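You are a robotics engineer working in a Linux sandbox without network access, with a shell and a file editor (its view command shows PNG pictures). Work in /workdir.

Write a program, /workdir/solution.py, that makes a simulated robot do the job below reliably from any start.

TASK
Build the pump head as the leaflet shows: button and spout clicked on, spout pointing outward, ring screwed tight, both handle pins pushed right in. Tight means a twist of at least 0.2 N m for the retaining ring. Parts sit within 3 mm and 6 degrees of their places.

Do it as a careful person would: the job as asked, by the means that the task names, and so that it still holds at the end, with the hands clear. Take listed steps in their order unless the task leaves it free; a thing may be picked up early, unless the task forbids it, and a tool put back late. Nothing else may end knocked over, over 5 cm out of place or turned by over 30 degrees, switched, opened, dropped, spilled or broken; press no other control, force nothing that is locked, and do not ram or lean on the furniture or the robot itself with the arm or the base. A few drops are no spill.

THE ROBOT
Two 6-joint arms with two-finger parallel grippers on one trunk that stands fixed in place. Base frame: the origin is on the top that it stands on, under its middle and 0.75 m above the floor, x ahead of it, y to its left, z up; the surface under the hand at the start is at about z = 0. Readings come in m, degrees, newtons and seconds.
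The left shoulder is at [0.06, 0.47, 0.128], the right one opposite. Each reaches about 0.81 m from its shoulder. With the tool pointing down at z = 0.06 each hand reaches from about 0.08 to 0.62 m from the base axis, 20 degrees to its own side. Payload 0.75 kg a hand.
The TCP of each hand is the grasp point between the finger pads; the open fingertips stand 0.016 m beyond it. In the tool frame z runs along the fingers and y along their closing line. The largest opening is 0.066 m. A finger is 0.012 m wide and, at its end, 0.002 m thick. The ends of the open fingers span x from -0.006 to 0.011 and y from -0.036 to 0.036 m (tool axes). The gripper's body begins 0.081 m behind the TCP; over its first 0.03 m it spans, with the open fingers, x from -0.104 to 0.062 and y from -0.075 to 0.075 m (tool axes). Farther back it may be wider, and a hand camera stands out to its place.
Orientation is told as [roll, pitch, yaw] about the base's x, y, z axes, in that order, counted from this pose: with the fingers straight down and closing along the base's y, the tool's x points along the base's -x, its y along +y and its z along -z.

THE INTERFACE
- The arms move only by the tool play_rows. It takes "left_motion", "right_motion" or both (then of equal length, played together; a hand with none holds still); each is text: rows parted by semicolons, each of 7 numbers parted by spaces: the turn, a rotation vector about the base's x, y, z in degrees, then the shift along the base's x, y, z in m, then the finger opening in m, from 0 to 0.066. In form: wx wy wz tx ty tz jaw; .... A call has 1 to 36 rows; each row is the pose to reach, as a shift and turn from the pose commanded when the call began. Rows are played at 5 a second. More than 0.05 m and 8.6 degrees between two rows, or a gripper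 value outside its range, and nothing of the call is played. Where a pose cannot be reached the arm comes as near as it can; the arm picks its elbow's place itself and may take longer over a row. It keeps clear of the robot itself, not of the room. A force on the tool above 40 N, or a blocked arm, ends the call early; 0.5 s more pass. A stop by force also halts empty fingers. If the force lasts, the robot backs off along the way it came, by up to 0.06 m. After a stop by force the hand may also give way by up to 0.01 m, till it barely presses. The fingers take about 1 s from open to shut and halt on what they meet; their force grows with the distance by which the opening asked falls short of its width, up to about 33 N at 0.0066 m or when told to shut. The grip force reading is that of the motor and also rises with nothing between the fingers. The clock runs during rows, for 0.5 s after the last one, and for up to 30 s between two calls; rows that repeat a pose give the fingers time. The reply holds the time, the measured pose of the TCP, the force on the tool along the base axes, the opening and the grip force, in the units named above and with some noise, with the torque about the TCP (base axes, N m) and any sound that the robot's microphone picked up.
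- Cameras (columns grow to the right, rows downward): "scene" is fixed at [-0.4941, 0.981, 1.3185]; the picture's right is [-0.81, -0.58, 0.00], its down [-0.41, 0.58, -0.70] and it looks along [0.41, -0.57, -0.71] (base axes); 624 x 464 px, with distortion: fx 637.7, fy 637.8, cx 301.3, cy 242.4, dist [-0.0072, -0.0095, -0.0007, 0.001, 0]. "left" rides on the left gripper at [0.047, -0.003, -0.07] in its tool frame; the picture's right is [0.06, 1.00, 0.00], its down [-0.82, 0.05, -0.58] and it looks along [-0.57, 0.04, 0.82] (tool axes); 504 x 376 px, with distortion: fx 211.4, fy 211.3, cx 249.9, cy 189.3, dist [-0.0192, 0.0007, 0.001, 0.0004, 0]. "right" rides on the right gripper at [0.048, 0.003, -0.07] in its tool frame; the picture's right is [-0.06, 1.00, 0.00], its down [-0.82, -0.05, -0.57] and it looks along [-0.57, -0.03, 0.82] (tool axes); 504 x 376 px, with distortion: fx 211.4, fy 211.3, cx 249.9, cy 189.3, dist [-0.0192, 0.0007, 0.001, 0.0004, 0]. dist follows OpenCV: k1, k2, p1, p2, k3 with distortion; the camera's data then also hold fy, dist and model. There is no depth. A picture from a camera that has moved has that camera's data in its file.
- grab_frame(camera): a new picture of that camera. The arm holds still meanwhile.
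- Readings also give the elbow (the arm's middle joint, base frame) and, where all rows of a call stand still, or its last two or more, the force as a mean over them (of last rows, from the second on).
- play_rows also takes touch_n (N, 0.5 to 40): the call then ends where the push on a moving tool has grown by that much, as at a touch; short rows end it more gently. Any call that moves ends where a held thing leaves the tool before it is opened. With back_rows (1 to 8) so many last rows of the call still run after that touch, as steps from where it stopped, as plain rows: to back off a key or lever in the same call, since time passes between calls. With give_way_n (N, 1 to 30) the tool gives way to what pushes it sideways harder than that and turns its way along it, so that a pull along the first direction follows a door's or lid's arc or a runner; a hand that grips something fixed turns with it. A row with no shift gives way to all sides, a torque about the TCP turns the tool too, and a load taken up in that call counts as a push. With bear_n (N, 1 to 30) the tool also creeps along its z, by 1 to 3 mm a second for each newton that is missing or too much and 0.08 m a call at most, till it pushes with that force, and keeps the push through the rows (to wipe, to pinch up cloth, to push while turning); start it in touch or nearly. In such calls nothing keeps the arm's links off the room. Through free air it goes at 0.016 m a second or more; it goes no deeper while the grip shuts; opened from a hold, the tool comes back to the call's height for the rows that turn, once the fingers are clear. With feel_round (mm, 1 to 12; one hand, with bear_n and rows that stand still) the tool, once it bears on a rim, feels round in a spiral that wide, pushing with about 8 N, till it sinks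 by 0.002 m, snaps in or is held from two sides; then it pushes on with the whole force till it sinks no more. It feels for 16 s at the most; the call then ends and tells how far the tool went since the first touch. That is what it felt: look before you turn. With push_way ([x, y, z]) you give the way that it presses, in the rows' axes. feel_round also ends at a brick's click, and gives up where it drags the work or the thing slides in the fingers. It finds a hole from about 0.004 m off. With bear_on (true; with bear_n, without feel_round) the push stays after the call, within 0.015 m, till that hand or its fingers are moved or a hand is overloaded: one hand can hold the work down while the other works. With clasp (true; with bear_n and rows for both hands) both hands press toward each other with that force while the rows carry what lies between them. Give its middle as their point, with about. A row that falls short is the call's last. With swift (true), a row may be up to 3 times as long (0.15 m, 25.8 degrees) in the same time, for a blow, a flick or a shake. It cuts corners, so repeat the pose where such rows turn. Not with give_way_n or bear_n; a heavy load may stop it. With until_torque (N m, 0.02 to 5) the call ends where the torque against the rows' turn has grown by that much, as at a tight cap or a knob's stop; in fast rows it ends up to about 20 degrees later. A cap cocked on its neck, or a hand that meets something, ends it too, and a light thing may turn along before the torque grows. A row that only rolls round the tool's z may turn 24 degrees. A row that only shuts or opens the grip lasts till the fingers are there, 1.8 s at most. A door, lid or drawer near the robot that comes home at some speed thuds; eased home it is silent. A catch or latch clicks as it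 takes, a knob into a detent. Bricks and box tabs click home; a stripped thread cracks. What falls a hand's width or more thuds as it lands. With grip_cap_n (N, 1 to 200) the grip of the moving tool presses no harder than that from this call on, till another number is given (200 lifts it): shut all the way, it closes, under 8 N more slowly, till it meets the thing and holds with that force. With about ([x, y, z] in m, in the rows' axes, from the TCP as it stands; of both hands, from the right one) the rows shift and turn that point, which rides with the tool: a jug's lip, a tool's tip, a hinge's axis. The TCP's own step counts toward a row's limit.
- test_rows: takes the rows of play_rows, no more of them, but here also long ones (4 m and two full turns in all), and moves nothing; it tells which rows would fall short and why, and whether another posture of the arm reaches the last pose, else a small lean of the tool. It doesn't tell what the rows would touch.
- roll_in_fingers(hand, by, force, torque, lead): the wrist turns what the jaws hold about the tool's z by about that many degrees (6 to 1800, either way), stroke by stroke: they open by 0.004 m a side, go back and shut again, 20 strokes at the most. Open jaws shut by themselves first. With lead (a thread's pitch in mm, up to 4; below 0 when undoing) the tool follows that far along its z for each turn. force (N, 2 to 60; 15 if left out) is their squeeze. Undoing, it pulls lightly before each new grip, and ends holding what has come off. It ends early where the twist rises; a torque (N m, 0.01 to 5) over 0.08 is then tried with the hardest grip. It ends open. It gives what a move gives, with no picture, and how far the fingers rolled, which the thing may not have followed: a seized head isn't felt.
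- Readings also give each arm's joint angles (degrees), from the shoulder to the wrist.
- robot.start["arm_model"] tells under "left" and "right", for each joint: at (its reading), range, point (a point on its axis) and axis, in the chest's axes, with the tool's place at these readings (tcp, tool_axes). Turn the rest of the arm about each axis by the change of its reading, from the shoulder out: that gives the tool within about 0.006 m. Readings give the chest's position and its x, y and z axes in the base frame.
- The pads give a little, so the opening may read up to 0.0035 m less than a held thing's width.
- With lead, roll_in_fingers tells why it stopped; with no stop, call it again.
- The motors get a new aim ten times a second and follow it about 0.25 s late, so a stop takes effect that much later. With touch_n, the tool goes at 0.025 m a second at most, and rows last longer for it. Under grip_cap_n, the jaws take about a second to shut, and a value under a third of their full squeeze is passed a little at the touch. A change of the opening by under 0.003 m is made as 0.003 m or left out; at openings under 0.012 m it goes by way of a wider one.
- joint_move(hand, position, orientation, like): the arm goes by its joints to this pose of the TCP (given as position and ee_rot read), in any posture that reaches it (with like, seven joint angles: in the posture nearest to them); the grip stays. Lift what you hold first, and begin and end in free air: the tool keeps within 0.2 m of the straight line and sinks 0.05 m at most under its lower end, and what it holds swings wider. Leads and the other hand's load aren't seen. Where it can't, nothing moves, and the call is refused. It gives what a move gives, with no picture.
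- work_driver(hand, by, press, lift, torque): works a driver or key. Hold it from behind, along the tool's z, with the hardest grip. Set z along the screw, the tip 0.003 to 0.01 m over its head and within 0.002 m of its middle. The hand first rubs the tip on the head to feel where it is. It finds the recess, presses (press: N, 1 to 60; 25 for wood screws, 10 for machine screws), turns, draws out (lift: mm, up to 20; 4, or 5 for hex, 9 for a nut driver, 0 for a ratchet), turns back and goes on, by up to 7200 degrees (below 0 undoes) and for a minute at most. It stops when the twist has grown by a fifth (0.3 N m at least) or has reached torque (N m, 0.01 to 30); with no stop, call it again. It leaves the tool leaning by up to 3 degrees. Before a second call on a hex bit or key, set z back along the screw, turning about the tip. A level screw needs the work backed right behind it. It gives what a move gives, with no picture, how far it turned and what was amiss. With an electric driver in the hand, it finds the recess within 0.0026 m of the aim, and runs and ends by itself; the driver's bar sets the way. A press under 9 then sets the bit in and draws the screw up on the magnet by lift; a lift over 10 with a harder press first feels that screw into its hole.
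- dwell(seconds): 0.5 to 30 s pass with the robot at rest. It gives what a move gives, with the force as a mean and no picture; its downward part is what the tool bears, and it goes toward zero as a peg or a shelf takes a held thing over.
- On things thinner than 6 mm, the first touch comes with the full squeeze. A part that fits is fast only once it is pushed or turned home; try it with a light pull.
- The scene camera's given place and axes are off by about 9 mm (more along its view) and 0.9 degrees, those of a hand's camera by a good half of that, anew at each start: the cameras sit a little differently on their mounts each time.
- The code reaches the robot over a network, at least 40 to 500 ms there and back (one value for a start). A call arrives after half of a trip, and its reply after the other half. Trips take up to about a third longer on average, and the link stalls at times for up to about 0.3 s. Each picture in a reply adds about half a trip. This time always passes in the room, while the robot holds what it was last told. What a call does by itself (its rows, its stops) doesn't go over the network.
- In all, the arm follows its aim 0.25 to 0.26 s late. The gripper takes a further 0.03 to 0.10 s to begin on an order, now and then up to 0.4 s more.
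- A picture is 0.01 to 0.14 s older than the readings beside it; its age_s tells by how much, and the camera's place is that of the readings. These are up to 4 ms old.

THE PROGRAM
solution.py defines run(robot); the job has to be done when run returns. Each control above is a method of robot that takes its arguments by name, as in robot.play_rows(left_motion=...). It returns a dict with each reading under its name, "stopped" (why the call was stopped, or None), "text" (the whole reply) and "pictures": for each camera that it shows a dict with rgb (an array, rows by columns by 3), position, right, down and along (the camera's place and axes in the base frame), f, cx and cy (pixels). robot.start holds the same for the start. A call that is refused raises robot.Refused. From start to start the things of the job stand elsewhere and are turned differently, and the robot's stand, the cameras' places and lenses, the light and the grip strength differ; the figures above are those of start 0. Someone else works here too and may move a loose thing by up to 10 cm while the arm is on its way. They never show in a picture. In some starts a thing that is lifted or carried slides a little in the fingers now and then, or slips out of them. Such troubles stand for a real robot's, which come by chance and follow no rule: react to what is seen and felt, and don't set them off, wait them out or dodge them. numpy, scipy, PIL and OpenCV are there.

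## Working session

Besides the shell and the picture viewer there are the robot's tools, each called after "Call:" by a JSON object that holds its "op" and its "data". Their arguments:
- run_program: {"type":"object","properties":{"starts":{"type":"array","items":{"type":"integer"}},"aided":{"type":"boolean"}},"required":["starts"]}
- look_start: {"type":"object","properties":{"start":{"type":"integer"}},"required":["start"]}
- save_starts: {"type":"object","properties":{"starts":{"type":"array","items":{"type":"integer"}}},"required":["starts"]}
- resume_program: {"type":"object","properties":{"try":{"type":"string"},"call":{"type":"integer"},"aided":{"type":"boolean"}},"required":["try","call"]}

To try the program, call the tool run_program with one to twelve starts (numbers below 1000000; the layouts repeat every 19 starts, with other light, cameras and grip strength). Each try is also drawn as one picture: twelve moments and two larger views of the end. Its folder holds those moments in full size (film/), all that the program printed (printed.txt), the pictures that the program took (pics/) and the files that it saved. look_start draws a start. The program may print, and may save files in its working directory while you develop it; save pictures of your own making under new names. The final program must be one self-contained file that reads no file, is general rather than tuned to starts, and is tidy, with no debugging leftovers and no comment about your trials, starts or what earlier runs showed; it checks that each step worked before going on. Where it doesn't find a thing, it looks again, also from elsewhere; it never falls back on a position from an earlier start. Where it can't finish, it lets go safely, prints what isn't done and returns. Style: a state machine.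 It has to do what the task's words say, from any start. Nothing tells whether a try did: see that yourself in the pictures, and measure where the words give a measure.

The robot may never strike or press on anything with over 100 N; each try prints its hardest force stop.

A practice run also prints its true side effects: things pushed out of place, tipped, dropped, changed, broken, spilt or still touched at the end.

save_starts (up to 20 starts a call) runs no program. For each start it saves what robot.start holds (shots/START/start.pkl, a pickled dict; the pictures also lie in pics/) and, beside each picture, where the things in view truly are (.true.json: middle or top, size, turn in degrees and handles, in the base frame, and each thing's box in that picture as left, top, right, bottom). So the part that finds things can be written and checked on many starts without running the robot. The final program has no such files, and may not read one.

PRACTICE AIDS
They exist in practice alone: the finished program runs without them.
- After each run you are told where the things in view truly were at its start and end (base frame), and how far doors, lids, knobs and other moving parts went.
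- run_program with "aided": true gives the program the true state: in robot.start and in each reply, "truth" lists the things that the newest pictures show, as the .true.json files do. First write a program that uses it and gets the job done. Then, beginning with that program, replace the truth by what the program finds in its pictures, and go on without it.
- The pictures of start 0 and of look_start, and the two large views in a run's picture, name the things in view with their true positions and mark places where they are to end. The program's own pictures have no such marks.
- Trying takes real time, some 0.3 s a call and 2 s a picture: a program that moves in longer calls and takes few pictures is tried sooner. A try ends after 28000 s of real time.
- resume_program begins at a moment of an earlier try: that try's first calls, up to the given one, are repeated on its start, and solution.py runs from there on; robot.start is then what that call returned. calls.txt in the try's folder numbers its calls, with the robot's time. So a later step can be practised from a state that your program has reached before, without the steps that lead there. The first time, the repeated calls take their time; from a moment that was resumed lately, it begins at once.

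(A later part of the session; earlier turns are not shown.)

Call:
{"op": "run_program", "data": {"starts": [0], "aided": true}}

```text
start 0: the program ran to its end; ended at 6 s after 7 calls; force stops 0; side effects: none; picture: runs/003_start0/film.png
truly, at the start (base frame, m): pump housing middle [0.306, 0.055, 0.027], turned 120.0 degrees; air valve middle [0.263, 0.2, 0.025], turned -98.0 degrees; pump spring middle [0.101, -0.021, 0.017], turned 37.0 degrees; pump bellows middle [0.163, -0.34, 0.023], turned 129.0 degrees; carrying handle middle [0.314, -0.136, 0.008], turned 21.0 degrees; handle pin middle [0.316, 0.246, 0.016], turned 93.0 degrees; handle pin middle [0.316, 0.171, 0.016], turned 93.0 degrees; pump button middle [0.065, -0.188, 0.009], turned 158.0 degrees; retaining ring middle [0.267, -0.351, 0.01], turned 32.0 degrees; pouring spout middle [0.282, 0.349, 0.012], turned 70.0 degrees; leaflet middle [0.558, 0.028, 0.133], turned -95.0 degrees
truly, at the end (base frame, m): pump housing middle [0.306, 0.055, 0.027], turned 120.0 degrees; air valve middle [0.263, 0.2, 0.025], turned -98.0 degrees; pump spring middle [0.101, -0.021, 0.017], turned 37.0 degrees; pump bellows middle [0.163, -0.34, 0.023], turned 129.0 degrees; carrying handle middle [0.314, -0.136, 0.008], turned 21.0 degrees; pump button middle [0.065, -0.188, 0.009], turned 158.0 degrees; retaining ring middle [0.267, -0.351, 0.01], turned 32.0 degrees; pouring spout middle [0.282, 0.349, 0.012], turned 70.0 degrees; leaflet middle [0.558, 0.028, 0.133], turned -95.0 degrees
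0.151, 0.054], 'yaw': 120.0, 'tilt': 0, 'foot_top_z': [0.0, 0.054]}, {'name': 'air valve', 'centre': [0.263, 0.2, 0.025], 'size': [0.016, 0.016, 0.034], 'yaw': -98.0, 'tilt': 0, 'foot_top_z': [0.008, 0.042]}, {'name': 'pump spring', 'centre': [0.101, -0.021, 0.017], 'size': [0.024, 0.023, 0.034], 'yaw': 37.0, 'tilt': 0, 'foot_top_z': [0.0, 0.034]}, {'name': 'pump bellows', 'centre': [0.163, -0.34, 0.023], 'size': [0.048, 0.048, 0.046], 'yaw': 129.0, 'tilt': 0, 'foot_top_z': [0.0, 0.046]}, {'name': 'carrying handle', 'centre': [0.314, -0.136, 0.008], 'size': [0.108, 0.086, 0.015], 'yaw': 21.0, 'tilt': 0, 'foot_top_z': [0.0, 0.015]}, {'name': 'pump button', 'centre': [0.065, -0.188, 0.009], 'size': [0.048, 0.048, 0.018], 'yaw': 158.0, 'tilt': 0, 'foot_top_z': [0.0, 0.018]}, {'name': 'retaining ring', 'centre': [0.267, -0.351, 0.01], 'size': [0.061, 0.061, 0.019], 'yaw': 32.0, 'tilt': 0, 'foot_top_z': [0.0, 0.019]}, {'name': 'pouring spout', 'centre': [0.282, 0.349, 0.012], 'size': [0.018, 0.06, 0.035], 'yaw': 70.0, 'tilt': 90, 'foot_top_z': [-0.001, 0.025]}, {'name': 'leaflet', 'centre': [0.558, 0.028, 0.133], 'size': [0.42, 0.193, 0.265], 'yaw': -95.0, 'tilt': 0, 'foot_top_z': [0.0, 0.265]}], 'pictures': {'right': {'position': array([ 0.327 , -0.0991,  0.2566]), 'right': array([0.0571, 0.9983, 0.0064]), 'down': array([ 0.5121, -0.0347,  0.8582]), 'along': array([ 0.857 , -0.0457, -0.5132]), 'f': 211.4, 'cx': 249.9, 'cy': 189.3, 'fy': 211.3, 'dist': array([-0.0192,  0.0007,  0.001 ,  0.0004,  0.    ]), 'model': 'radial', 'age_s': 0.061, 'rgb': array([[[33, 66, 47],
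        [36, 68, 48],
        [35, 65, 45],
        ...,
        [51, 88, 66],
        [48, 87, 67],
        [48, 93, 69]],

       [[37, 69, 51],
        [38, 68, 51],
        [35, 65, 50],
        ...,
        [56, 94, 72],
        [54, 91, 70],
        [52, 91, 71]],

       [[35, 66, 49],
        [37, 67, 48],
        [37, 67, 51],
        ...,
        [53, 91, 68],
        [51, 88, 67],
        [46, 84, 67]],

       ...,

       [[24, 27, 24],
        [25, 28, 27],
        [27, 27, 27],
        ...,
        [24, 22, 22],
        [26, 26, 25],
        [26, 26, 25]],

       [[24, 22, 22],
        [26, 24, 25],
        [28, 26, 27],
        ...,
        [21, 22, 22],
        [21, 21, 22],
        [20, 22, 22]],

       [[24, 20, 21],
        [26, 24, 22],
        [27, 26, 24],
        ...,
        [22, 21, 25],
        [21, 22, 23],
        [23, 23, 24]]], shape=(376, 504, 3), dtype=uint8)}}}
```

```bash
cd /workdir; ls -R runs/003_start0; cat runs/003_start0/calls.txt; cut -c1-900 runs/003_start0/printed.txt | head -130
```

```text
runs/003_start0:
calls.txt
film
film.png
pics
printed.txt
solution.py

runs/003_start0/film:
00_0s.png
01_0s.png
02_0s.png
03_6s.png
04_6s.png
05_6s.png
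06_6s.png
07_6s.png
08_6s.png
09_6s.png
10_6s.png
11_6s.png

runs/003_start0/pics:
000_left.json
000_left.png
000_right.json
000_right.png
000_scene.json
000_scene.png
004_left.json
004_left.png
008_right.json
008_right.png
1 1.1 s play_rows
2 1.4 s test_rows
3 2.9 s joint_move
4 3.1 s grab_frame
5 4.5 s dwell
6 6.0 s joint_move
7 6.2 s grab_frame
/workdir/runs/003_start0 ['.link', 'solution.py', 'printed.txt', 'pics'] 3.13.15 (main, Aug  5 2026, 12:25:43) [GCC 15.3.0] solution.py True 2
['Refused', 'start']
dict_keys(['stopped', 'text', 'clock', 'left_position', 'left_ee_rot', 'left_contact_force', 'left_torque', 'left_gripper_width', 'left_grip_force', 'left_joint angles', 'left_elbow', 'right_position', 'right_ee_rot', 'right_contact_force', 'right_torque', 'right_gripper_width', 'right_grip_force', 'right_joint angles', 'right_elbow', 'chest position', 'chest axes', 'truth', 'pictures', 'arm_model'])
[{'name': 'pump housing', 'centre': [0.306, 0.055, 0.027], 'size': [0.112, 0.151, 0.054], 'yaw': 120.0, 'tilt': 0, 'foot_top_z': [0.0, 0.054]}, {'name': 'air valve', 'centre': [0.263, 0.2, 0.025], 'size': [0.016, 0.016, 0.034], 'yaw': -98.0, 'tilt': 0, 'foot_top_z': [0.008, 0.042]}, {'name': 'pump spring', 'centre': [0.101, -0.021, 0.017], 'size': [0.024, 0.023, 0.034], 'yaw': 37.0, 'tilt': 0, 'foot_top_z': [0.0, 0.034]}, {'name': 'pump bellows', 'centre': [0.163, -0.34, 0.023], 'size': [0.048, 0.048, 0.046], 'yaw': 129.0, 'tilt': 0, 'foot_top_z': [0.0, 0.046]}, {'name': 'carrying handle', 'centre': [0.314, -0.136, 0.008], 'size': [0.108, 0.086, 0.015], 'yaw': 21.0, 'tilt': 0, 'foot_top_z': [0.0, 0.015]}, {'name': 'handle pin', 'centre': [0.316, 0.246, 0.016], 'size': [0.013, 0.013, 0.035], 'yaw': 93.0, 'tilt': 91, 'foot_top_z': [0.01, 0.023]}, {'name': 'handle pin', 'centre':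 [0.316, 0.
0.5712447166442871 dict_keys(['stopped', 'text', 'clock', 'left_position', 'left_ee_rot', 'left_contact_force', 'left_torque', 'left_gripper_width', 'left_grip_force', 'left_joint angles', 'left_elbow', 'right_position', 'right_ee_rot', 'right_contact_force', 'right_torque', 'right_gripper_width', 'right_grip_force', 'right_joint angles', 'right_elbow', "left joints allow a turn about the tool's z of", 'chest position', 'chest axes', 'truth', 'pictures']) dict_keys([])
clock: 1.1
left_position: [0.3312, 0.1245, 0.266]
left_ee_rot: [0.0, 0.0, -0.1]
left_contact_force: [-7.3, 10.3, -7.2]
left_torque: [-0.09, -0.11, 0.0]
left_gripper_width: 0.066
left_grip_force: 0.0
left_joint angles: [51.9, 17.7, 0.0, 58.9, 0.0, 103.6, 51.8]
left_elbow: [0.1512, 0.354, 0.3959]
right_position: [0.3636, -0.2065, 0.2237]
right_ee_rot: [-0.5, 0.6, 0.0]
right_contact_force: [-1.2, -2.3, -2.7]
right_torque: [0.21, -0.14, 0.01]
right_gripper_width: 0.066
right_grip_force: 0.0
right_joint angles: [40.9, 8.8, 0.0, 79.6, 0.0, 92.4, 40.9]
right_elbow: [0.139, -0.4011, 0.4151]
left joints allow a turn about the tool's z of: [220.0, -120.0]
chest position: [0.0001, -0.0001, 0.128]
chest axes: [[1.0, 0.0, 0.0], [0.0, 1.0, 0.0], [0.0, 0.0, 1.0]]
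0.3435368537902832 {'stopped': None, 'text': "left hand would fall short: row 2, 3 (row 2: the arm would meet the robot's body; short by 0.025 m and 20.0 degrees; no clear posture reaches the last pose from here)", 'left hand would fall short': "row 2, 3 (row 2: the arm would meet the robot's body; short by 0.025 m and 20.0 degrees; no clear posture reaches the last pose from here)", 'truth': [{'name': 'pump housing', 'centre': [0.306, 0.055, 0.027], 'size': [0.112, 0.151, 0.054], 'yaw': 120.0, 'tilt': 0, 'foot_top_z': [0.0, 0.054]}, {'name': 'air valve', 'centre': [0.263, 0.2, 0.025], 'size': [0.016, 0.016, 0.034], 'yaw': -98.0, 'tilt': 0, 'foot_top_z': [0.008, 0.042]}, {'name': 'pump spring', 'centre': [0.101, -0.021, 0.017], 'size': [0.024, 0.023, 0.034], 'yaw': 37.0, 'tilt': 0, 'foot_top_z': [0.0, 0.034]}, {'name': 'pump bellows', 'centre': [0.163, -0.34, 0.023], 'size': [0.048, 0.04
0.708848237991333 dict_keys(['stopped', 'text', 'clock', 'left_position', 'left_ee_rot', 'left_contact_force', 'left_torque', 'left_gripper_width', 'left_grip_force', 'left_joint angles', 'left_elbow', 'right_position', 'right_ee_rot', 'right_contact_force', 'right_torque', 'right_gripper_width', 'right_grip_force', 'right_joint angles', 'right_elbow', 'chest position', 'chest axes', 'truth', 'pictures']) dict_keys([])
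clock: 2.9
left_position: [0.4019, 0.118, 0.1992]
left_ee_rot: [2.0, -23.1, -0.6]
left_contact_force: [8.6, -11.1, 3.0]
left_torque: [0.14, 0.15, 0.1]
left_gripper_width: 0.066
left_grip_force: 0.1
left_joint angles: [53.6, 17.1, 0.0, 75.7, -20.1, 75.4, 56.5]
left_elbow: [0.146, 0.3531, 0.3972]
right_position: [0.3636, -0.2064, 0.2239]
right_ee_rot: [-0.5, 0.6, 0.0]
right_contact_force: [-0.8, 0.1, -1.5]
right_torque: [0.11, -0.04, 0.05]
right_gripper_width: 0.066
right_grip_force: 0.1
right_joint angles: [40.9, 8.8, 0.0, 79.6, 0.0, 92.4, 40.9]
right_elbow: [0.139, -0.4011, 0.4151]
chest position: [0.0001, -0.0001, 0.128]
chest axes: [[1.0, 0.0, 0.0], [0.0, 1.0, 0.0], [0.0, 0.0, 1.0]]
0.9177951812744141 dict_keys(['stopped', 'text', 'taken', 'truth', 'pictures']) dict_keys(['left'])
taken
dict_keys(['stopped', 'text', 'clock', 'left_position', 'left_ee_rot', 'left_contact_force', 'left_mean force', 'left_torque', 'left_gripper_width', 'left_grip_force', 'left_joint angles', 'left_elbow', 'right_position', 'right_ee_rot', 'right_contact_force', 'right_mean force', 'right_torque', 'right_gripper_width', 'right_grip_force', 'right_joint angles', 'right_elbow', 'chest position', 'chest axes', 'truth', 'pictures'])
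clock: 4.5
left_position: [0.402, 0.1182, 0.1993]
left_ee_rot: [1.9, -23.3, -0.7]
left_contact_force: [8.6, -10.4, 2.4]
left_mean force: [7.84, -10.54, 3.1]
left_torque: [0.07, 0.16, 0.07]
left_gripper_width: 0.066
left_grip_force: 0.1
left_joint angles: [53.7, 17.0, 0.0, 75.9, -20.3, 75.2, 56.5]
left_elbow: [0.1459, 0.354, 0.398]
right_position: [0.3636, -0.2064, 0.2239]
right_ee_rot: [-0.5, 0.6, 0.0]
right_contact_force: [0.9, -1.0, -0.2]
right_mean force: [-0.5, -0.67, -0.32]
right_torque: [0.04, -0.02, 0.05]
right_gripper_width: 0.066
right_grip_force: 0.1
right_joint angles: [40.9, 8.8, 0.0, 79.6, 0.0, 92.4, 40.9]
right_elbow: [0.139, -0.4011, 0.4151]
chest position: [0.0001, -0.0001, 0.128]
chest axes: [[1.0, 0.0, 0.0], [0.0, 1.0, 0.0], [0.0, 0.0, 1.0]]
{'stopped': None, 'text': 'taken', 'taken': '', 'truth': [{'name': 'pump housing', 'centre': [0.306, 0.055, 0.027], 'size': [0.112, 0.151, 0.054], 'yaw': 120.0, 'tilt': 0, 'foot_top_z': [0.0, 0.054]}, {'name': 'air valve', 'centre': [0.263, 0.2, 0.025], 'size': [0.016, 0.016, 0.034], 'yaw': -98.0, 'tilt': 0, 'foot_top_z': [0.008, 0.042]}, {'name': 'pump spring', 'centre': [0.101, -0.021, 0.017], 'size': [0.024, 0.023, 0.034], 'yaw': 37.0, 'tilt': 0, 'foot_top_z': [0.0, 0.034]}, {'name': 'pump bellows', 'centre': [0.163, -0.34, 0.023], 'size': [0.048, 0.048, 0.046], 'yaw': 129.0, 'tilt': 0, 'foot_top_z': [0.0, 0.046]}, {'name': 'carrying handle', 'centre': [0.314, -0.136, 0.008], 'size': [0.108, 0.086, 0.015], 'yaw': 21.0, 'tilt': 0, 'foot_top_z': [0.0, 0.015]}, {'name': 'pump button', 'centre': [0.065, -0.188, 0.009], 'size': [0.048, 0.048, 0.018], 'yaw': 158.0, 'tilt': 0, 'foot_top_z': 
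        [36, 68, 48],
        [35, 65, 45],
        ...,
        [51, 88, 66],
        [48, 87, 67],
        [48, 93, 69]],

       [[37, 69, 51],
        [38, 68, 51],
        [35, 65, 50],
        ...,
        [56, 94, 72],
        [54, 91, 70],
        [52, 91, 71]],

       [[35, 66, 49],
        [37, 67, 48],
        [37, 67, 51],
        ...,
        [53, 91, 68],
        [51, 88, 67],
        [46, 84, 67]],

       ...,

       [[24, 27, 24],
        [25, 28, 27],
        [27, 27, 27],
        ...,
        [24, 22, 22],
        [26, 26, 25],
        [26, 26, 25]],

       [[24, 22, 22],
        [26, 24, 25],
        [28, 26, 27],
        ...,
        [21, 22, 22],
        [21, 21, 22],
        [20, 22, 22]],

       [[24, 20, 21],
        [26, 24, 22],
        [27, 26, 24],
        ...,
        [22, 21, 25],
        [21, 22, 23],
        [23, 23, 24]]], shape=(376, 504, 3), dtype=uint8)}}}
```

View /workdir/runs/003_start0/film.png

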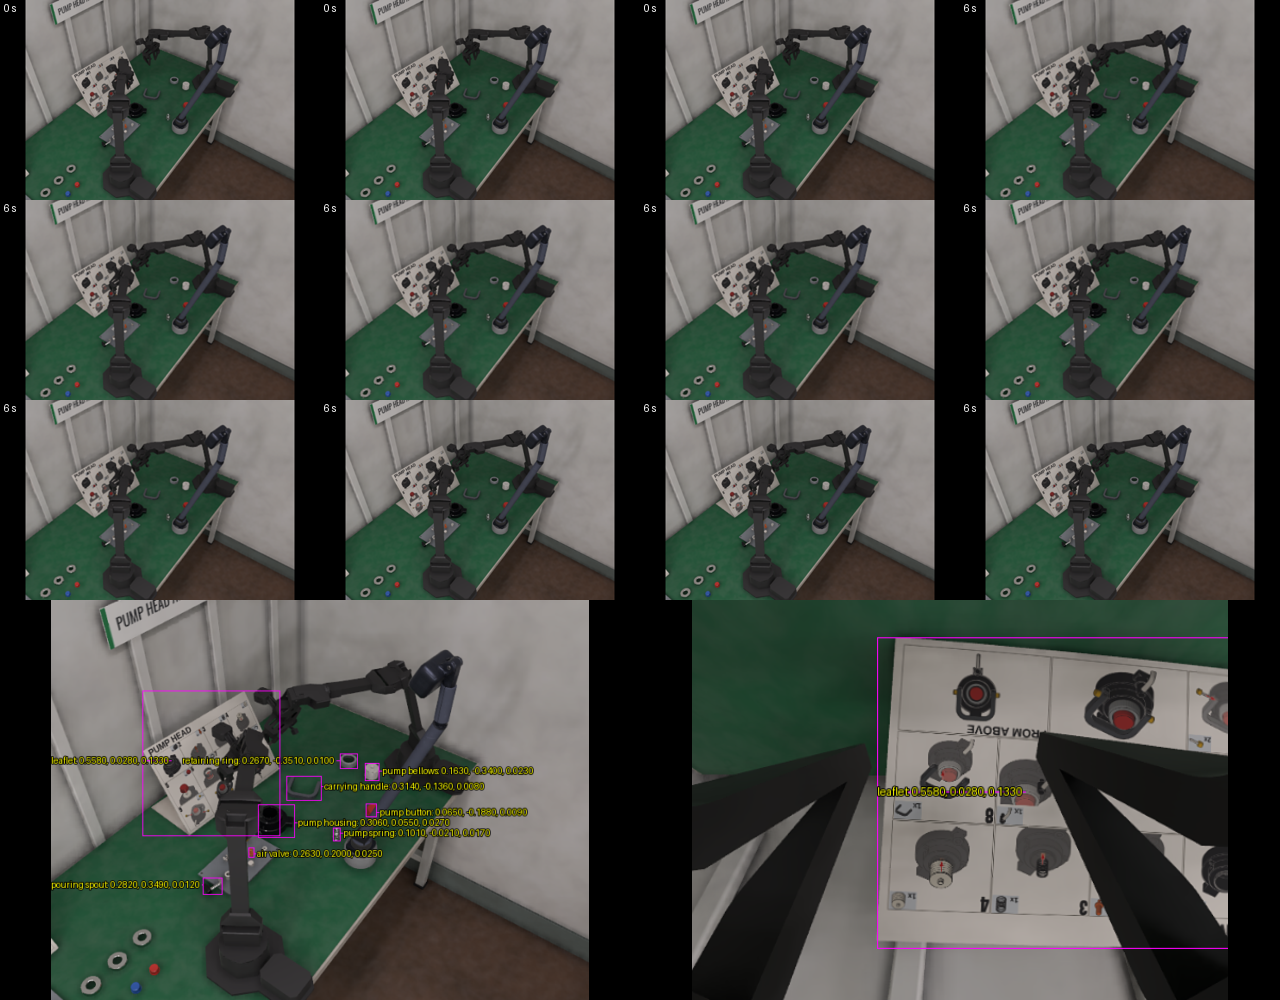

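```bash
cd /workdir; pip list 2>/dev/null | head -50; which gcc g++ cc; mkdir -p dev; cat > dev/kin.py <<'E'
import numpy as np, pickle
from scipy.spatial.transform import Rotation as Rot
R0=np.diag([-1.,1.,-1.])
def rv(v): return Rot.from_rotvec(np.asarray(v,float)).as_matrix()
def Rx(a): return rv([a,0,0])
def Ry(a): return rv([0,a,0])
def Rz(a): return rv([0,0,a])
def from_rpy(rpy): return Rot.from_euler('xyz',rpy,degrees=True).as_matrix()@R0
def to_rpy(R): return Rot.from_matrix(R@R0.T).as_euler('xyz',degrees=True)
def T(R=np.eye(3),p=(0,0,0)):
    M=np.eye(4); M[:3,:3]=R; M[:3,3]=p; return M
def inv(M): return T(M[:3,:3].T,-M[:3,:3].T@M[:3,3])
UP=0.3059; UPA=np.radians(11.23); FORE=0.3; HAND=0.2
LO=np.radians([-175,-104,2,-175,-105,-175]); HI=np.radians([175,70,178,175,126,175])
SIDE={'left':1,'right':-1}
def fk(hand,q,full=False):
    s=SIDE[hand]; b=np.array([0.06,0.47*s,0.128])
    R1=Rz(-s*q[0]); e=b+R1@Ry(q[1]+UPA)@[0,0,UP]
    R3=R1@Ry(q[1]+q[2]); w=e+R3@[0,0,FORE]
    R=R3@Rz(-s*q[3])@Ry(q[4])@Rz(-s*q[5])
    M=T(R,w+R[:,2]*HAND)
    return (M,e,w) if full else M
def ik(hand,M,near=None):
    s=SIDE[hand]; b=np.array([0.06,0.47*s,0.128])
    w=M[:3,3]-M[:3,2]*HAND-b
    az=np.arctan2(w[1],w[0]); r=np.hypot(w[0],w[1]); d=np.hypot(r,w[2])
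    c=(d*d-UP*UP-FORE*FORE)/(2*UP*FORE)
    if abs(c)>1: return None
    g=np.arccos(c); a=np.arctan2(r,w[2])-np.arctan2(FORE*np.sin(g),UP+FORE*c)
    q=np.array([-s*az,a-UPA,g+UPA,0,0,0])
    W=(Rz(az)@Ry(q[1]+q[2])).T@M[:3,:3]
    out=[]
    for sg in (1,-1):
        q=q.copy(); q[4]=sg*np.arccos(np.clip(W[2,2],-1,1))
        q[3]=-s*np.arctan2(sg*W[1,2],sg*W[0,2]); q[5]=-s*np.arctan2(sg*W[2,1],-sg*W[2,0])
        if np.all(q>=LO) and np.all(q<=HI): out.append(q)
    if not out: return None
    if near is None: return out[0]
    return min(out,key=lambda q:np.abs(q-near).sum())
def readq(r,h):
    j=np.radians(r[h+'_joint angles']); return j[[0,1,3,4,5,6]]
def readT(r,h): return T(from_rpy(r[h+'_ee_rot']),r[h+'_position'])
def q7(q): return [float(x) for x in np.degrees([q[0],q[1],0,q[2],q[3],q[4],q[5]])]
if __name__=='__main__':
    np.set_printoptions(precision=4,suppress=True)
    for s in (0,7,9,13):
        d=pickle.load(open(f'/workdir/shots/{s}/start.pkl','rb'))
        for h in SIDE:
            a=d['arm_model'][h]; q=np.radians(a['at'])[[0,1,3,4,5,6]]
            M=fk(h,q); print(h,M[:3,3]-a['tcp']-[0,0,0.128],np.abs(M[:3,:3].T-a['tool_axes']).max(),np.degrees(ik(h,M)-q), a['point'][1])
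            p=d['pictures'][h]; C=T(np.array([p['right'],p['down'],p['along']]).T,p['position']); X=inv(M)@C
            print('   cam in tool',X[:3,3],X[:3,2],X[:3,0],p['f'],p['cx'],p['cy'],p['dist'])
    for h,j,pos,rot in (('left',[53.6, 17.1, 75.7, -20.1, 75.4, 56.5],[0.4019, 0.118, 0.1992],[2.0, -23.1, -0.6]),):
        M=fk(h,np.radians(j)); print(M[:3,3]-pos,to_rpy(M[:3,:3])-rot)
E
python3 dev/kin.py
```

```text
left [-0.     -0.     -0.0003] 0.0007807361720403062 [ 0.  0. -0.  0.  0. -0.] [0.06, 0.47, 0.0]
   cam in tool [ 0.0462 -0.0023 -0.0702] [-0.5753  0.035   0.8172] [0.0609 0.9981 0.0002] 211.4 249.9 189.3 [-0.0192  0.0007  0.001   0.0004  0.    ]
right [-0.0001 -0.     -0.0003] 0.0008990400026939723 [0. 0. 0. 0. 0. 0.] [0.06, -0.47, 0.0]
   cam in tool [ 0.0475  0.0025 -0.0699] [-0.5753 -0.0349  0.8173] [-0.0607  0.9981 -0.0001] 211.4 249.9 189.3 [-0.0192  0.0007  0.001   0.0004  0.    ]
left [-0.0001 -0.     -0.0002] 0.0008735817580824787 [ 0. -0.  0.  0. -0.  0.] [0.06, 0.47, 0.0]
   cam in tool [ 0.0467 -0.0037 -0.07  ] [-0.5747  0.0352  0.8176] [ 0.0609  0.9982 -0.0003] 211.4 249.9 189.3 [-0.0192  0.0007  0.001   0.0004  0.    ]
right [-0.0001  0.0001 -0.0002] 0.0008530234851476446 [-0.  0.  0.  0.  0. -0.] [0.06, -0.47, 0.0]
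   cam in tool [ 0.0473  0.0026 -0.0704] [-0.5744 -0.035   0.8178] [-0.0606  0.9981  0.0001] 211.4 249.9 189.3 [-0.0192  0.0007  0.001   0.0004  0.    ]
left [-0.0001  0.     -0.0003] 0.0009076939658888821 [ 0. -0.  0.  0. -0.  0.] [0.06, 0.47, 0.0]
   cam in tool [ 0.0477 -0.0036 -0.0702] [-0.5749  0.0336  0.8175] [0.0593 0.9982 0.0008] 211.4 249.9 189.3 [-0.0192  0.0007  0.001   0.0004  0.    ]
right [-0.0001  0.0001 -0.0002] 0.0008893503976076305 [-0.  0. -0.  0.  0. -0.] [0.06, -0.47, 0.0]
   cam in tool [ 0.0473  0.0032 -0.0704] [-0.5748 -0.0359  0.8175] [-0.0617  0.9981  0.0004] 211.4 249.9 189.3 [-0.0192  0.0007  0.001   0.0004  0.    ]
left [-0.     -0.     -0.0002] 0.0008528088428286732 [ 0. -0. -0.  0.  0.  0.] [0.06, 0.47, 0.0]
   cam in tool [ 0.0471 -0.0022 -0.0701] [-0.5753  0.0345  0.8171] [0.0609 0.9981 0.0007] 211.4 249.9 189.3 [-0.0192  0.0007  0.001   0.0004  0.    ]
right [-0.0001 -0.     -0.0003] 0.0009115265815524895 [ 0. -0.  0. -0.  0.  0.] [0.06, -0.47, 0.0]
   cam in tool [ 0.0472  0.003  -0.0702] [-0.5752 -0.0352  0.8172] [-0.06    0.9982  0.0007] 211.4 249.9 189.3 [-0.0192  0.0007  0.001   0.0004  0.    ]
[ 0.0002  0.0001 -0.0006] [-0.0258  0.1059  0.0109]which: no gcc in (/usr/local/sbin:/usr/local/bin:/usr/sbin:/usr/bin:/sbin:/bin)
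which: no g++ in (/usr/local/sbin:/usr/local/bin:/usr/sbin:/usr/bin:/sbin:/bin)
which: no cc in (/usr/local/sbin:/usr/local/bin:/usr/sbin:/usr/bin:/sbin:/bin)
```

```bash
cd /workdir; sed -i 's/HAND=0.2$/HAND=0.1997/' dev/kin.py; cat > dev/rob.py <<'E'
import numpy as np, pickle, cv2
from kin import *
class Rob:
    def __init__(s,robot):
        s.r=robot; s.last=robot.start; s.cmd={h:readT(robot.start,h) for h in SIDE}; s.jaw={h:0.066 for h in SIDE}; s.log=[]
        s.X={}
        for h in SIDE:
            s.X[h]=inv(readT(robot.start,h))@camT(robot.start['pictures'][h]) if h in robot.start['pictures'] else None
    def pose(s,h): return readT(s.last,h)
    def q(s,h): return readq(s.last,h)
    def jm(s,h,M,like=None):
        kw={} if like is None else dict(like=q7(like))
        s.last=s.r.joint_move(hand=h,position=[float(x) for x in M[:3,3]],orientation=[float(x) for x in to_rpy(M[:3,:3])],**kw)
        s.cmd[h]=M.copy(); s.rec('jm',h); return s.last
    def rec(s,kind,h,**k):
        s.log.append(dict(kind=kind,hand=h,cmd={a:b.copy() for a,b in s.cmd.items()},read={a:b for a,b in s.last.items() if a not in('pictures','text')},**k))
    def rows(s,h,poses,jaw=None,**kw):
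        C=s.cmd[h]; txt=[]
        if jaw is None: jaw=s.jaw[h]
        jaws=np.broadcast_to(jaw,len(poses))
        for M,j in zip(poses,jaws):
            w=np.degrees(Rot.from_matrix(M[:3,:3]@C[:3,:3].T).as_rotvec()); t=M[:3,3]-C[:3,3]
            txt.append(' '.join('%.4f'%x for x in w)+' '+' '.join('%.6f'%x for x in t)+' %.4f'%j)
        s.last=s.r.play_rows(**{h+'_motion':';'.join(txt)},**kw)
        s.cmd[h]=poses[-1].copy(); s.jaw[h]=float(jaws[-1]); s.rec('rows',h); return s.last
    def line(s,h,M,step=0.03,ang=7,hold=0,jaw=None,**kw):
        C=s.cmd[h]; w=Rot.from_matrix(M[:3,:3]@C[:3,:3].T).as_rotvec(); t=M[:3,3]-C[:3,3]
        n=max(1,int(np.ceil(max(np.linalg.norm(t)/step,np.degrees(np.linalg.norm(w))/ang))))
        P=[T(rv(w*k/n)@C[:3,:3],C[:3,3]+t*k/n) for k in range(1,n+1)]+[M]*hold
        for k in range(0,len(P),36): r=s.rows(h,P[k:k+36],jaw,**kw)
        return r
    def snap(s,h,name=None):
        r=s.r.grab_frame(camera=h); p=r['pictures'][h]
        s.rec('pic',h,pic=p,name=name,truth=r.get('truth'))
        if name: cv2.imwrite(f'x_{name}.png',p['rgb'][:,:,::-1])
        return p
    def save(s): pickle.dump(s.log,open('log.pkl','wb'))
def camT(p):
    R=np.array([p['right'],p['down'],p['along']]).T; u,_,v=np.linalg.svd(R)
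    return T(u@v,p['position'])
def down(p,yaw=0,pitch=0,roll=0):
    "tool pointing down, turned by yaw about the vertical, then leaning"
    return T(Rz(np.radians(yaw))@Ry(np.radians(pitch))@Rx(np.radians(roll))@R0,p)
def lookat(X,P,D,yaw,tilt):
    "tool pose whose camera looks at P from distance D; camera axis tilt from the vertical, heading yaw"
    R=Rz(np.radians(yaw))@Ry(np.radians(35.1-tilt))@R0
    a=R@X[:3,2]; c=np.asarray(P)-a*D
    return T(R,c-R@X[:3,3])
def thing(truth,name): return [t for t in truth if t['name']==name]
E
cat > solution.py <<'E'
import sys; sys.path.insert(0,'/workdir/dev')
from rob import *
def run(robot):
    b=Rob(robot); h='left'
    b.jm('right',down([0.3,-0.42,0.25]))
    c=np.array([0.558,0.028,0]); u=np.array([-0.087,-0.996,0]); d=np.array([0.996,-0.087,0])
    for row,f in enumerate((0.74,0.46,0.18)):
        cols=range(4) if row%2==0 else range(3,-1,-1)
        for col in cols:
            if row==2 and col==3: continue
            w=(col-1.5)*0.1 if row<2 else (-0.155,-0.02,0.13)[col]
            P=c+u*w+d*(-0.0965+0.193*f)+[0,0,0.265*f]
            M=lookat(b.X[h],P,0.135,-5,54); M[2,3]+=0.008
            if ik(h,M) is None: print('no ik',row,col); continue
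            if row==0 and col==0: b.jm(h,M)
            else: b.line(h,M,hold=1)
            b.snap(h,f'leaf{row}{col}')
    b.save()
E
```

```text
(no output)
```

Call:
{"op": "run_program", "data": {"starts": [0], "aided": true}}

```text
start 0: the program ran to its end; ended at 11 s after 9 calls; force stops 0; side effects: none; picture: runs/004_start0/film.png
truly, at the start (base frame, m): pump housing middle [0.306, 0.055, 0.027], turned 120.0 degrees; air valve middle [0.263, 0.2, 0.025], turned -98.0 degrees; pump spring middle [0.101, -0.021, 0.017], turned 37.0 degrees; pump bellows middle [0.163, -0.34, 0.023], turned 129.0 degrees; carrying handle middle [0.314, -0.136, 0.008], turned 21.0 degrees; handle pin middle [0.316, 0.246, 0.016], turned 93.0 degrees; handle pin middle [0.316, 0.171, 0.016], turned 93.0 degrees; pump button middle [0.065, -0.188, 0.009], turned 158.0 degrees; retaining ring middle [0.267, -0.351, 0.01], turned 32.0 degrees; pouring spout middle [0.282, 0.349, 0.012], turned 70.0 degrees; leaflet middle [0.558, 0.028, 0.133], turned -95.0 degrees
truly, at the end (base frame, m): pump housing middle [0.306, 0.055, 0.027], turned 120.0 degrees; air valve middle [0.263, 0.2, 0.025], turned -98.0 degrees; pump spring middle [0.101, -0.021, 0.017], turned 37.0 degrees; pump bellows middle [0.163, -0.34, 0.023], turned 129.0 degrees; carrying handle middle [0.314, -0.136, 0.008], turned 21.0 degrees; handle pin middle [0.316, 0.246, 0.016], turned 93.0 degrees; pump button middle [0.065, -0.188, 0.009], turned 158.0 degrees; retaining ring middle [0.267, -0.351, 0.01], turned 32.0 degrees; pouring spout middle [0.282, 0.349, 0.012], turned 70.0 degrees; leaflet middle [0.558, 0.028, 0.133], turned -95.0 degrees
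no ik 0 0
no ik 0 1
no ik 0 2
no ik 0 3
no ik 1 3
no ik 1 2
no ik 2 2
```

```bash
cd /workdir; cat > solution.py <<'E'
import sys; sys.path.insert(0,'/workdir/dev')
from rob import *
def run(robot):
    b=Rob(robot)
    b.jm('right',down([0.3,-0.42,0.25]))
    c=np.array([0.558,0.028,0]); u=np.array([-0.087,-0.996,0]); d=np.array([0.996,-0.087,0])
    for h,cells in (('left',[(0,0),(0,1),(0,2),(1,2),(1,1),(1,0),(2,0),(2,1)]),('right',[(0,3),(1,3),(2,2)])):
        if h=='right': b.jm('left',down([0.3,0.42,0.25]))
        for row,col in cells:
            f=(0.74,0.46,0.18)[row]
            w=(col-1.5)*0.1 if row<2 else (-0.155,-0.02,0.13)[col]
            P=c+u*w+d*(-0.0965+0.193*f)+[0,0,0.265*f]
            best=None
            for yaw in range(-45,46,5):
                for tilt in range(50,100,5):
                    M=lookat(b.X[h],P,0.145,yaw,tilt); M[2,3]+=0.008
                    q=ik(h,M)
                    if q is None or q[2]<np.radians(15) or q[4]<0.3: continue
                    cost=(yaw+5)**2+(tilt-54)**2
                    if best is None or cost<best[0]: best=(cost,M,q,yaw,tilt)
            if best is None: print('no',row,col); continue
            print(row,col,best[3:])
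            M=best[1].copy(); M[0,3]-=0.03
            try:
                b.jm(h,M,best[2]); b.line(h,best[1],hold=1)
                b.snap(h,f'leaf{row}{col}'); b.line(h,M)
            except robot.Refused as e: print(e)
    b.save()
E
```

```text
(no output)
```

Call:
{"op": "run_program", "data": {"starts": [0]}}

```text
start 0: the program ran to its end; ended at 52 s after 46 calls; force stops 0; side effects: none; picture: runs/005_start0/film.png
truly, at the start (base frame, m): pump housing middle [0.306, 0.055, 0.027], turned 120.0 degrees; air valve middle [0.263, 0.2, 0.025], turned -98.0 degrees; pump spring middle [0.101, -0.021, 0.017], turned 37.0 degrees; pump bellows middle [0.163, -0.34, 0.023], turned 129.0 degrees; carrying handle middle [0.314, -0.136, 0.008], turned 21.0 degrees; handle pin middle [0.316, 0.246, 0.016], turned 93.0 degrees; handle pin middle [0.316, 0.171, 0.016], turned 93.0 degrees; pump button middle [0.065, -0.188, 0.009], turned 158.0 degrees; retaining ring middle [0.267, -0.351, 0.01], turned 32.0 degrees; pouring spout middle [0.282, 0.349, 0.012], turned 70.0 degrees; leaflet middle [0.558, 0.028, 0.133], turned -95.0 degrees
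truly, at the end (base frame, m): pump housing middle [0.306, 0.055, 0.027], turned 120.0 degrees; pump spring middle [0.101, -0.021, 0.017], turned 37.0 degrees; pump bellows middle [0.163, -0.34, 0.023], turned 129.0 degrees; carrying handle middle [0.314, -0.136, 0.008], turned 21.0 degrees; pump button middle [0.065, -0.188, 0.009], turned 158.0 degrees; retaining ring middle [0.267, -0.351, 0.01], turned 32.0 degrees; pouring spout middle [0.282, 0.349, 0.012], turned 70.0 degrees; leaflet middle [0.558, 0.028, 0.133], turned -95.0 degrees; bezel ring middle [0.319, 0.59, 0.006], turned -90.0 degrees; push button middle [0.224, 0.636, 0.008], turned -90.0 degrees; bezel ring middle [0.319, 0.675, 0.006], turned -90.0 degrees
0 0 (-5, 55)
0 1 (-15, 65)
0 2 (-20, 80)
1 2 (-15, 65)
1 1 (-5, 55)
1 0 (-5, 55)
2 0 (-5, 55)
2 1 (-5, 55)
0 3 (0, 60)
1 3 (-5, 55)
2 2 (-5, 55)
```

```bash
cd /workdir; cat > dev/mont.py <<'E'
import sys,cv2,numpy as np,glob
def montage(ims,cols,labels=None):
    h=max(i.shape[0] for i in ims); w=max(i.shape[1] for i in ims)
    rows=(len(ims)+cols-1)//cols; out=np.zeros((rows*h,cols*w,3),np.uint8)
    for k,i in enumerate(ims):
        y,x=k//cols*h,k%cols*w; out[y:y+i.shape[0],x:x+i.shape[1]]=i
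        if labels: cv2.putText(out,labels[k],(x+4,y+14),0,0.45,(0,255,255),1)
    return out
def gamma(im,g): return (255*(im/255.)**g).astype(np.uint8)
E
python3 - <<'E'
import sys; sys.path.insert(0,'/workdir/dev')
from mont import *
ims=[]
for n in '00 01 02 03 10 11 12 13 20 21 22'.split():
    im=cv2.imread(f'/workdir/runs/005_start0/x_leaf{n}.png')[::-1,::-1]
    im=im[75:315,130:390]; ims.append(gamma(cv2.resize(im,None,fx=2.2,fy=2.2,interpolation=cv2.INTER_CUBIC),0.7))
cv2.imwrite('/workdir/v/a.png',montage(ims[:6],3)); cv2.imwrite('/workdir/v/b.png',montage(ims[6:],3))
E
```

```text
(no output)
```

View /workdir/v/a.png

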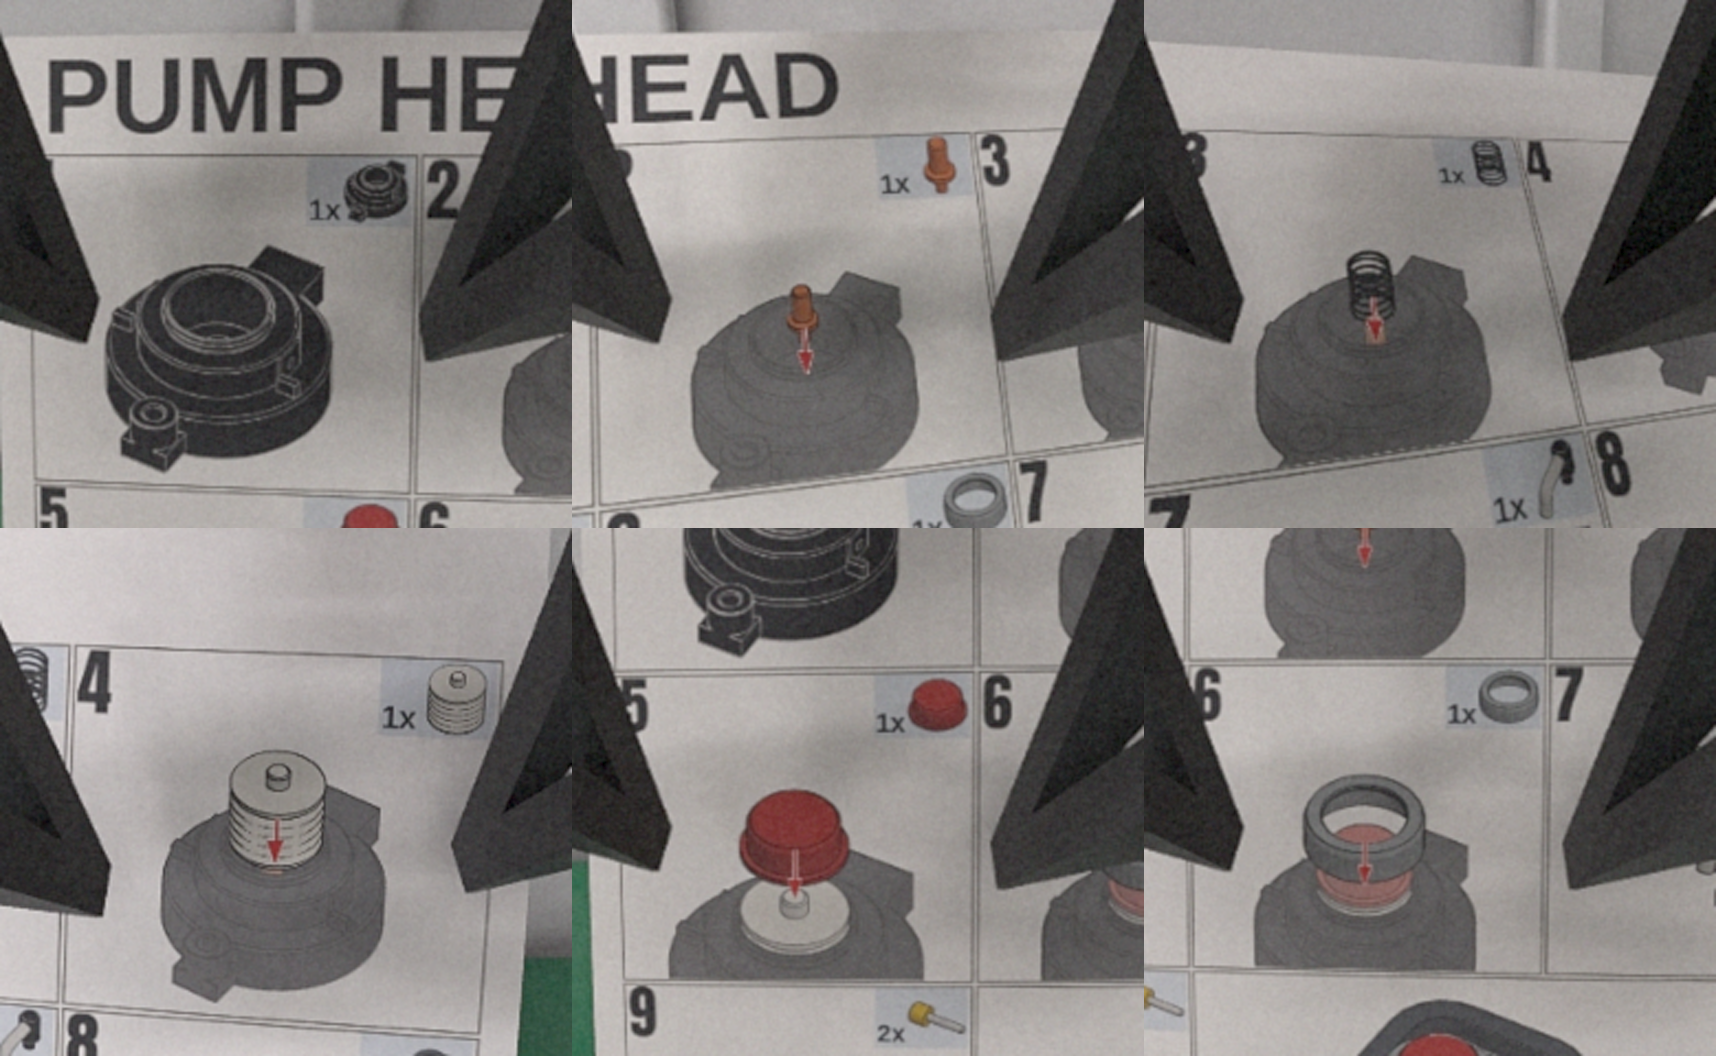

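View /workdir/v/b.png

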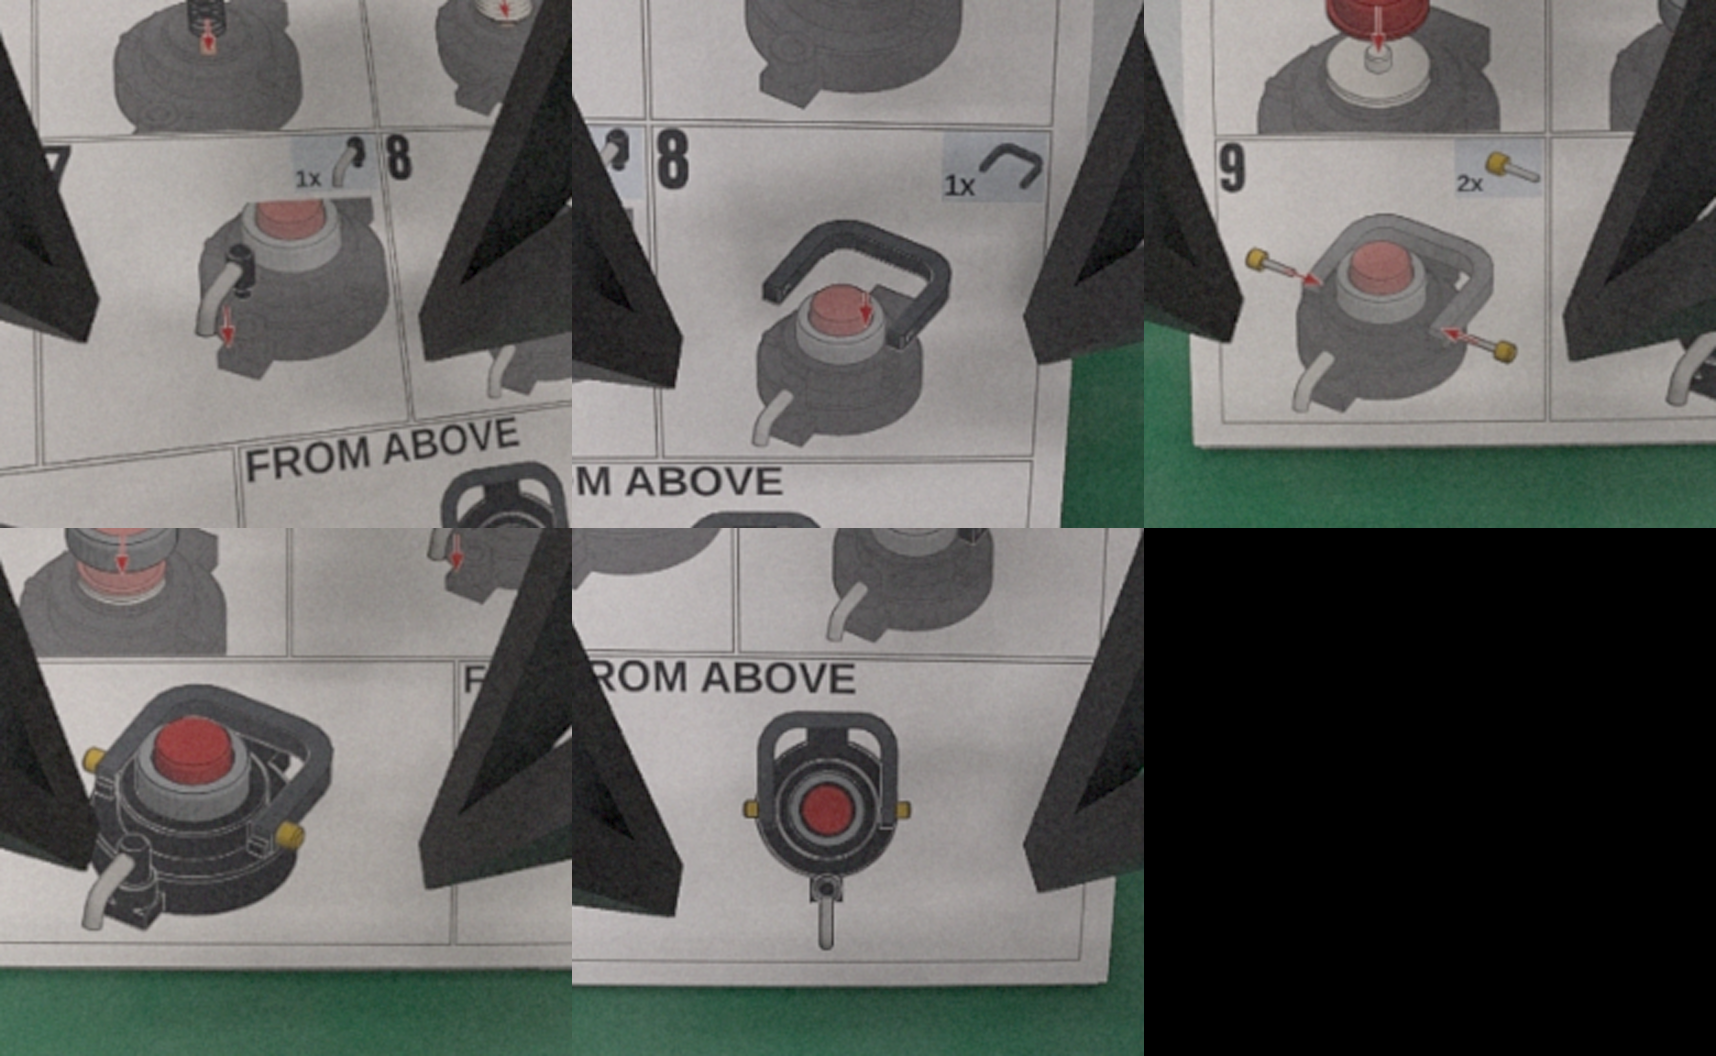

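```bash
cd /workdir; cat >> dev/rob.py <<'E'
def views(b,h,P,specs,name,zsafe=0.16):
    for k,(yaw,tilt,D) in enumerate(specs):
        M=lookat(b.X[h],P,D,yaw,tilt); M[2,3]+=0.008
        q=ik(h,M,b.q(h))
        if q is None or q[2]<np.radians(10): print('no ik',name,k); continue
        U=M.copy(); U[2,3]=max(M[2,3],0.13)
        qu=ik(h,U,q)
        try:
            if qu is None: U=M; qu=q
            b.jm(h,U,qu)
            b.line(h,M,hold=1); b.snap(h,f'{name}{k:02d}')
            if U is not M: b.line(h,U)
        except b.r.Refused as e: print(name,k,str(e)[:100])
E
cat > solution.py <<'E'
import sys; sys.path.insert(0,'/workdir/dev')
from rob import *
def run(robot):
    b=Rob(robot); tr=robot.start['truth']
    b.jm('right',down([0.3,-0.42,0.25]))
    h='left'
    P=np.array(thing(tr,'pump housing')[0]['centre']); 
    views(b,h,P+[0,0,0.01],[(-60,0,0.16),(-60,15,0.145),(-60,35,0.14),(-20,35,0.14),(20,35,0.14),(60,35,0.14),(-100,35,0.14),(-140,35,0.14),(180,35,0.14),(120,35,0.14),(-30,60,0.16),(-60,60,0.16),(-90,60,0.16),(-120,60,0.16),(0,60,0.16),(-60,80,0.18),(-90,80,0.18)],'hous')
    for n,nm,dz in (('pouring spout','spout',0),('air valve','valve',0),('handle pin','pin',0)):
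        P=np.array(thing(tr,n)[0]['centre'])
        views(b,h,P,[(-30,0,0.125),(-30,35,0.125),(-120,35,0.125),(60,35,0.125),(-60,65,0.14),(0,65,0.14)],nm)
    b.jm('left',down([0.3,0.42,0.25])); h='right'
    for n,nm,dz in (('carrying handle','handle',0),('retaining ring','ring',0),('pump bellows','bell',0),('pump button','butt',0),('pump spring','spring',0)):
        P=np.array(thing(tr,n)[0]['centre']); az=np.degrees(np.arctan2(P[1]+0.47,P[0]-0.06))
        views(b,h,P,[(az,0,0.14),(az,35,0.13),(az-60,35,0.13),(az,65,0.14)]+([(az+45,60,0.14),(az-45,60,0.14)] if nm=='handle' else []),nm)
    b.save()
E
```

```text
(no output)
```

Call:
{"op": "run_program", "data": {"starts": [2], "aided": true}}

```text
start 2: the program ran to its end; ended at 203 s after 180 calls; force stops 0; side effects: none; picture: runs/006_start2/film.png
truly, at the start (base frame, m): pump housing middle [0.272, 0.025, 0.027], turned 107.0 degrees; air valve middle [0.453, -0.009, 0.017], turned 157.0 degrees; pump spring middle [0.405, -0.001, 0.017], turned -123.0 degrees; pump bellows middle [0.451, -0.103, 0.023], turned -85.0 degrees; carrying handle middle [0.326, -0.176, 0.008], turned -87.0 degrees; handle pin middle [0.366, 0.246, 0.016], turned 93.0 degrees; handle pin middle [0.366, 0.171, 0.016], turned 93.0 degrees; pump button middle [0.125, -0.08, 0.009], turned 162.0 degrees; retaining ring middle [0.301, -0.355, 0.01], turned 133.0 degrees; pouring spout middle [0.316, 0.365, 0.007], turned -5.0 degrees; leaflet middle [0.611, 0.04, 0.133], turned -90.0 degrees
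truly, at the end (base frame, m): pump housing middle [0.272, 0.025, 0.027], turned 107.0 degrees; air valve middle [0.453, -0.009, 0.017], turned 157.0 degrees; pump spring middle [0.406, -0.003, 0.017], turned -122.0 degrees; pump bellows middle [0.451, -0.103, 0.023], turned -85.0 degrees; carrying handle middle [0.326, -0.176, 0.008], turned -87.0 degrees; handle pin middle [0.366, 0.246, 0.016], turned 93.0 degrees; handle pin middle [0.366, 0.171, 0.016], turned 93.0 degrees; pump button middle [0.125, -0.08, 0.009], turned 162.0 degrees; pouring spout middle [0.316, 0.365, 0.007], turned -5.0 degrees; leaflet middle [0.611, 0.04, 0.133], turned -90.0 degrees; bezel ring middle [0.369, 0.59, 0.006], turned -90.0 degrees
no ik hous 0
no ik hous 9
hous 10 it found no way there; nothing moved
hous 14 it found no way there; nothing moved
no ik valve 0
no ik valve 1
no ik valve 2
no ik valve 3
no ik bell 0
butt 0 it found no way there; nothing moved
butt 1 it found no way there; nothing moved
butt 2 it found no way there; nothing moved
butt 3 it found no way there; nothing moved
no ik spring 0
```

```bash
cd /workdir; python3 - <<'E'
import sys; sys.path.insert(0,'/workdir/dev')
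from mont import *
fs=sorted(glob.glob('/workdir/runs/006_start2/x_hous*.png'))
ims=[gamma(cv2.resize(cv2.imread(f)[50:330,110:390][::-1,::-1],None,fx=2,fy=2,interpolation=cv2.INTER_CUBIC),0.45) for f in fs]
L=[f[-10:-4] for f in fs]
cv2.imwrite('/workdir/v/a.png',montage(ims[:6],3,L[:6])); cv2.imwrite('/workdir/v/b.png',montage(ims[7:],3,L[7:]))
E
```

```text
(no output)
```

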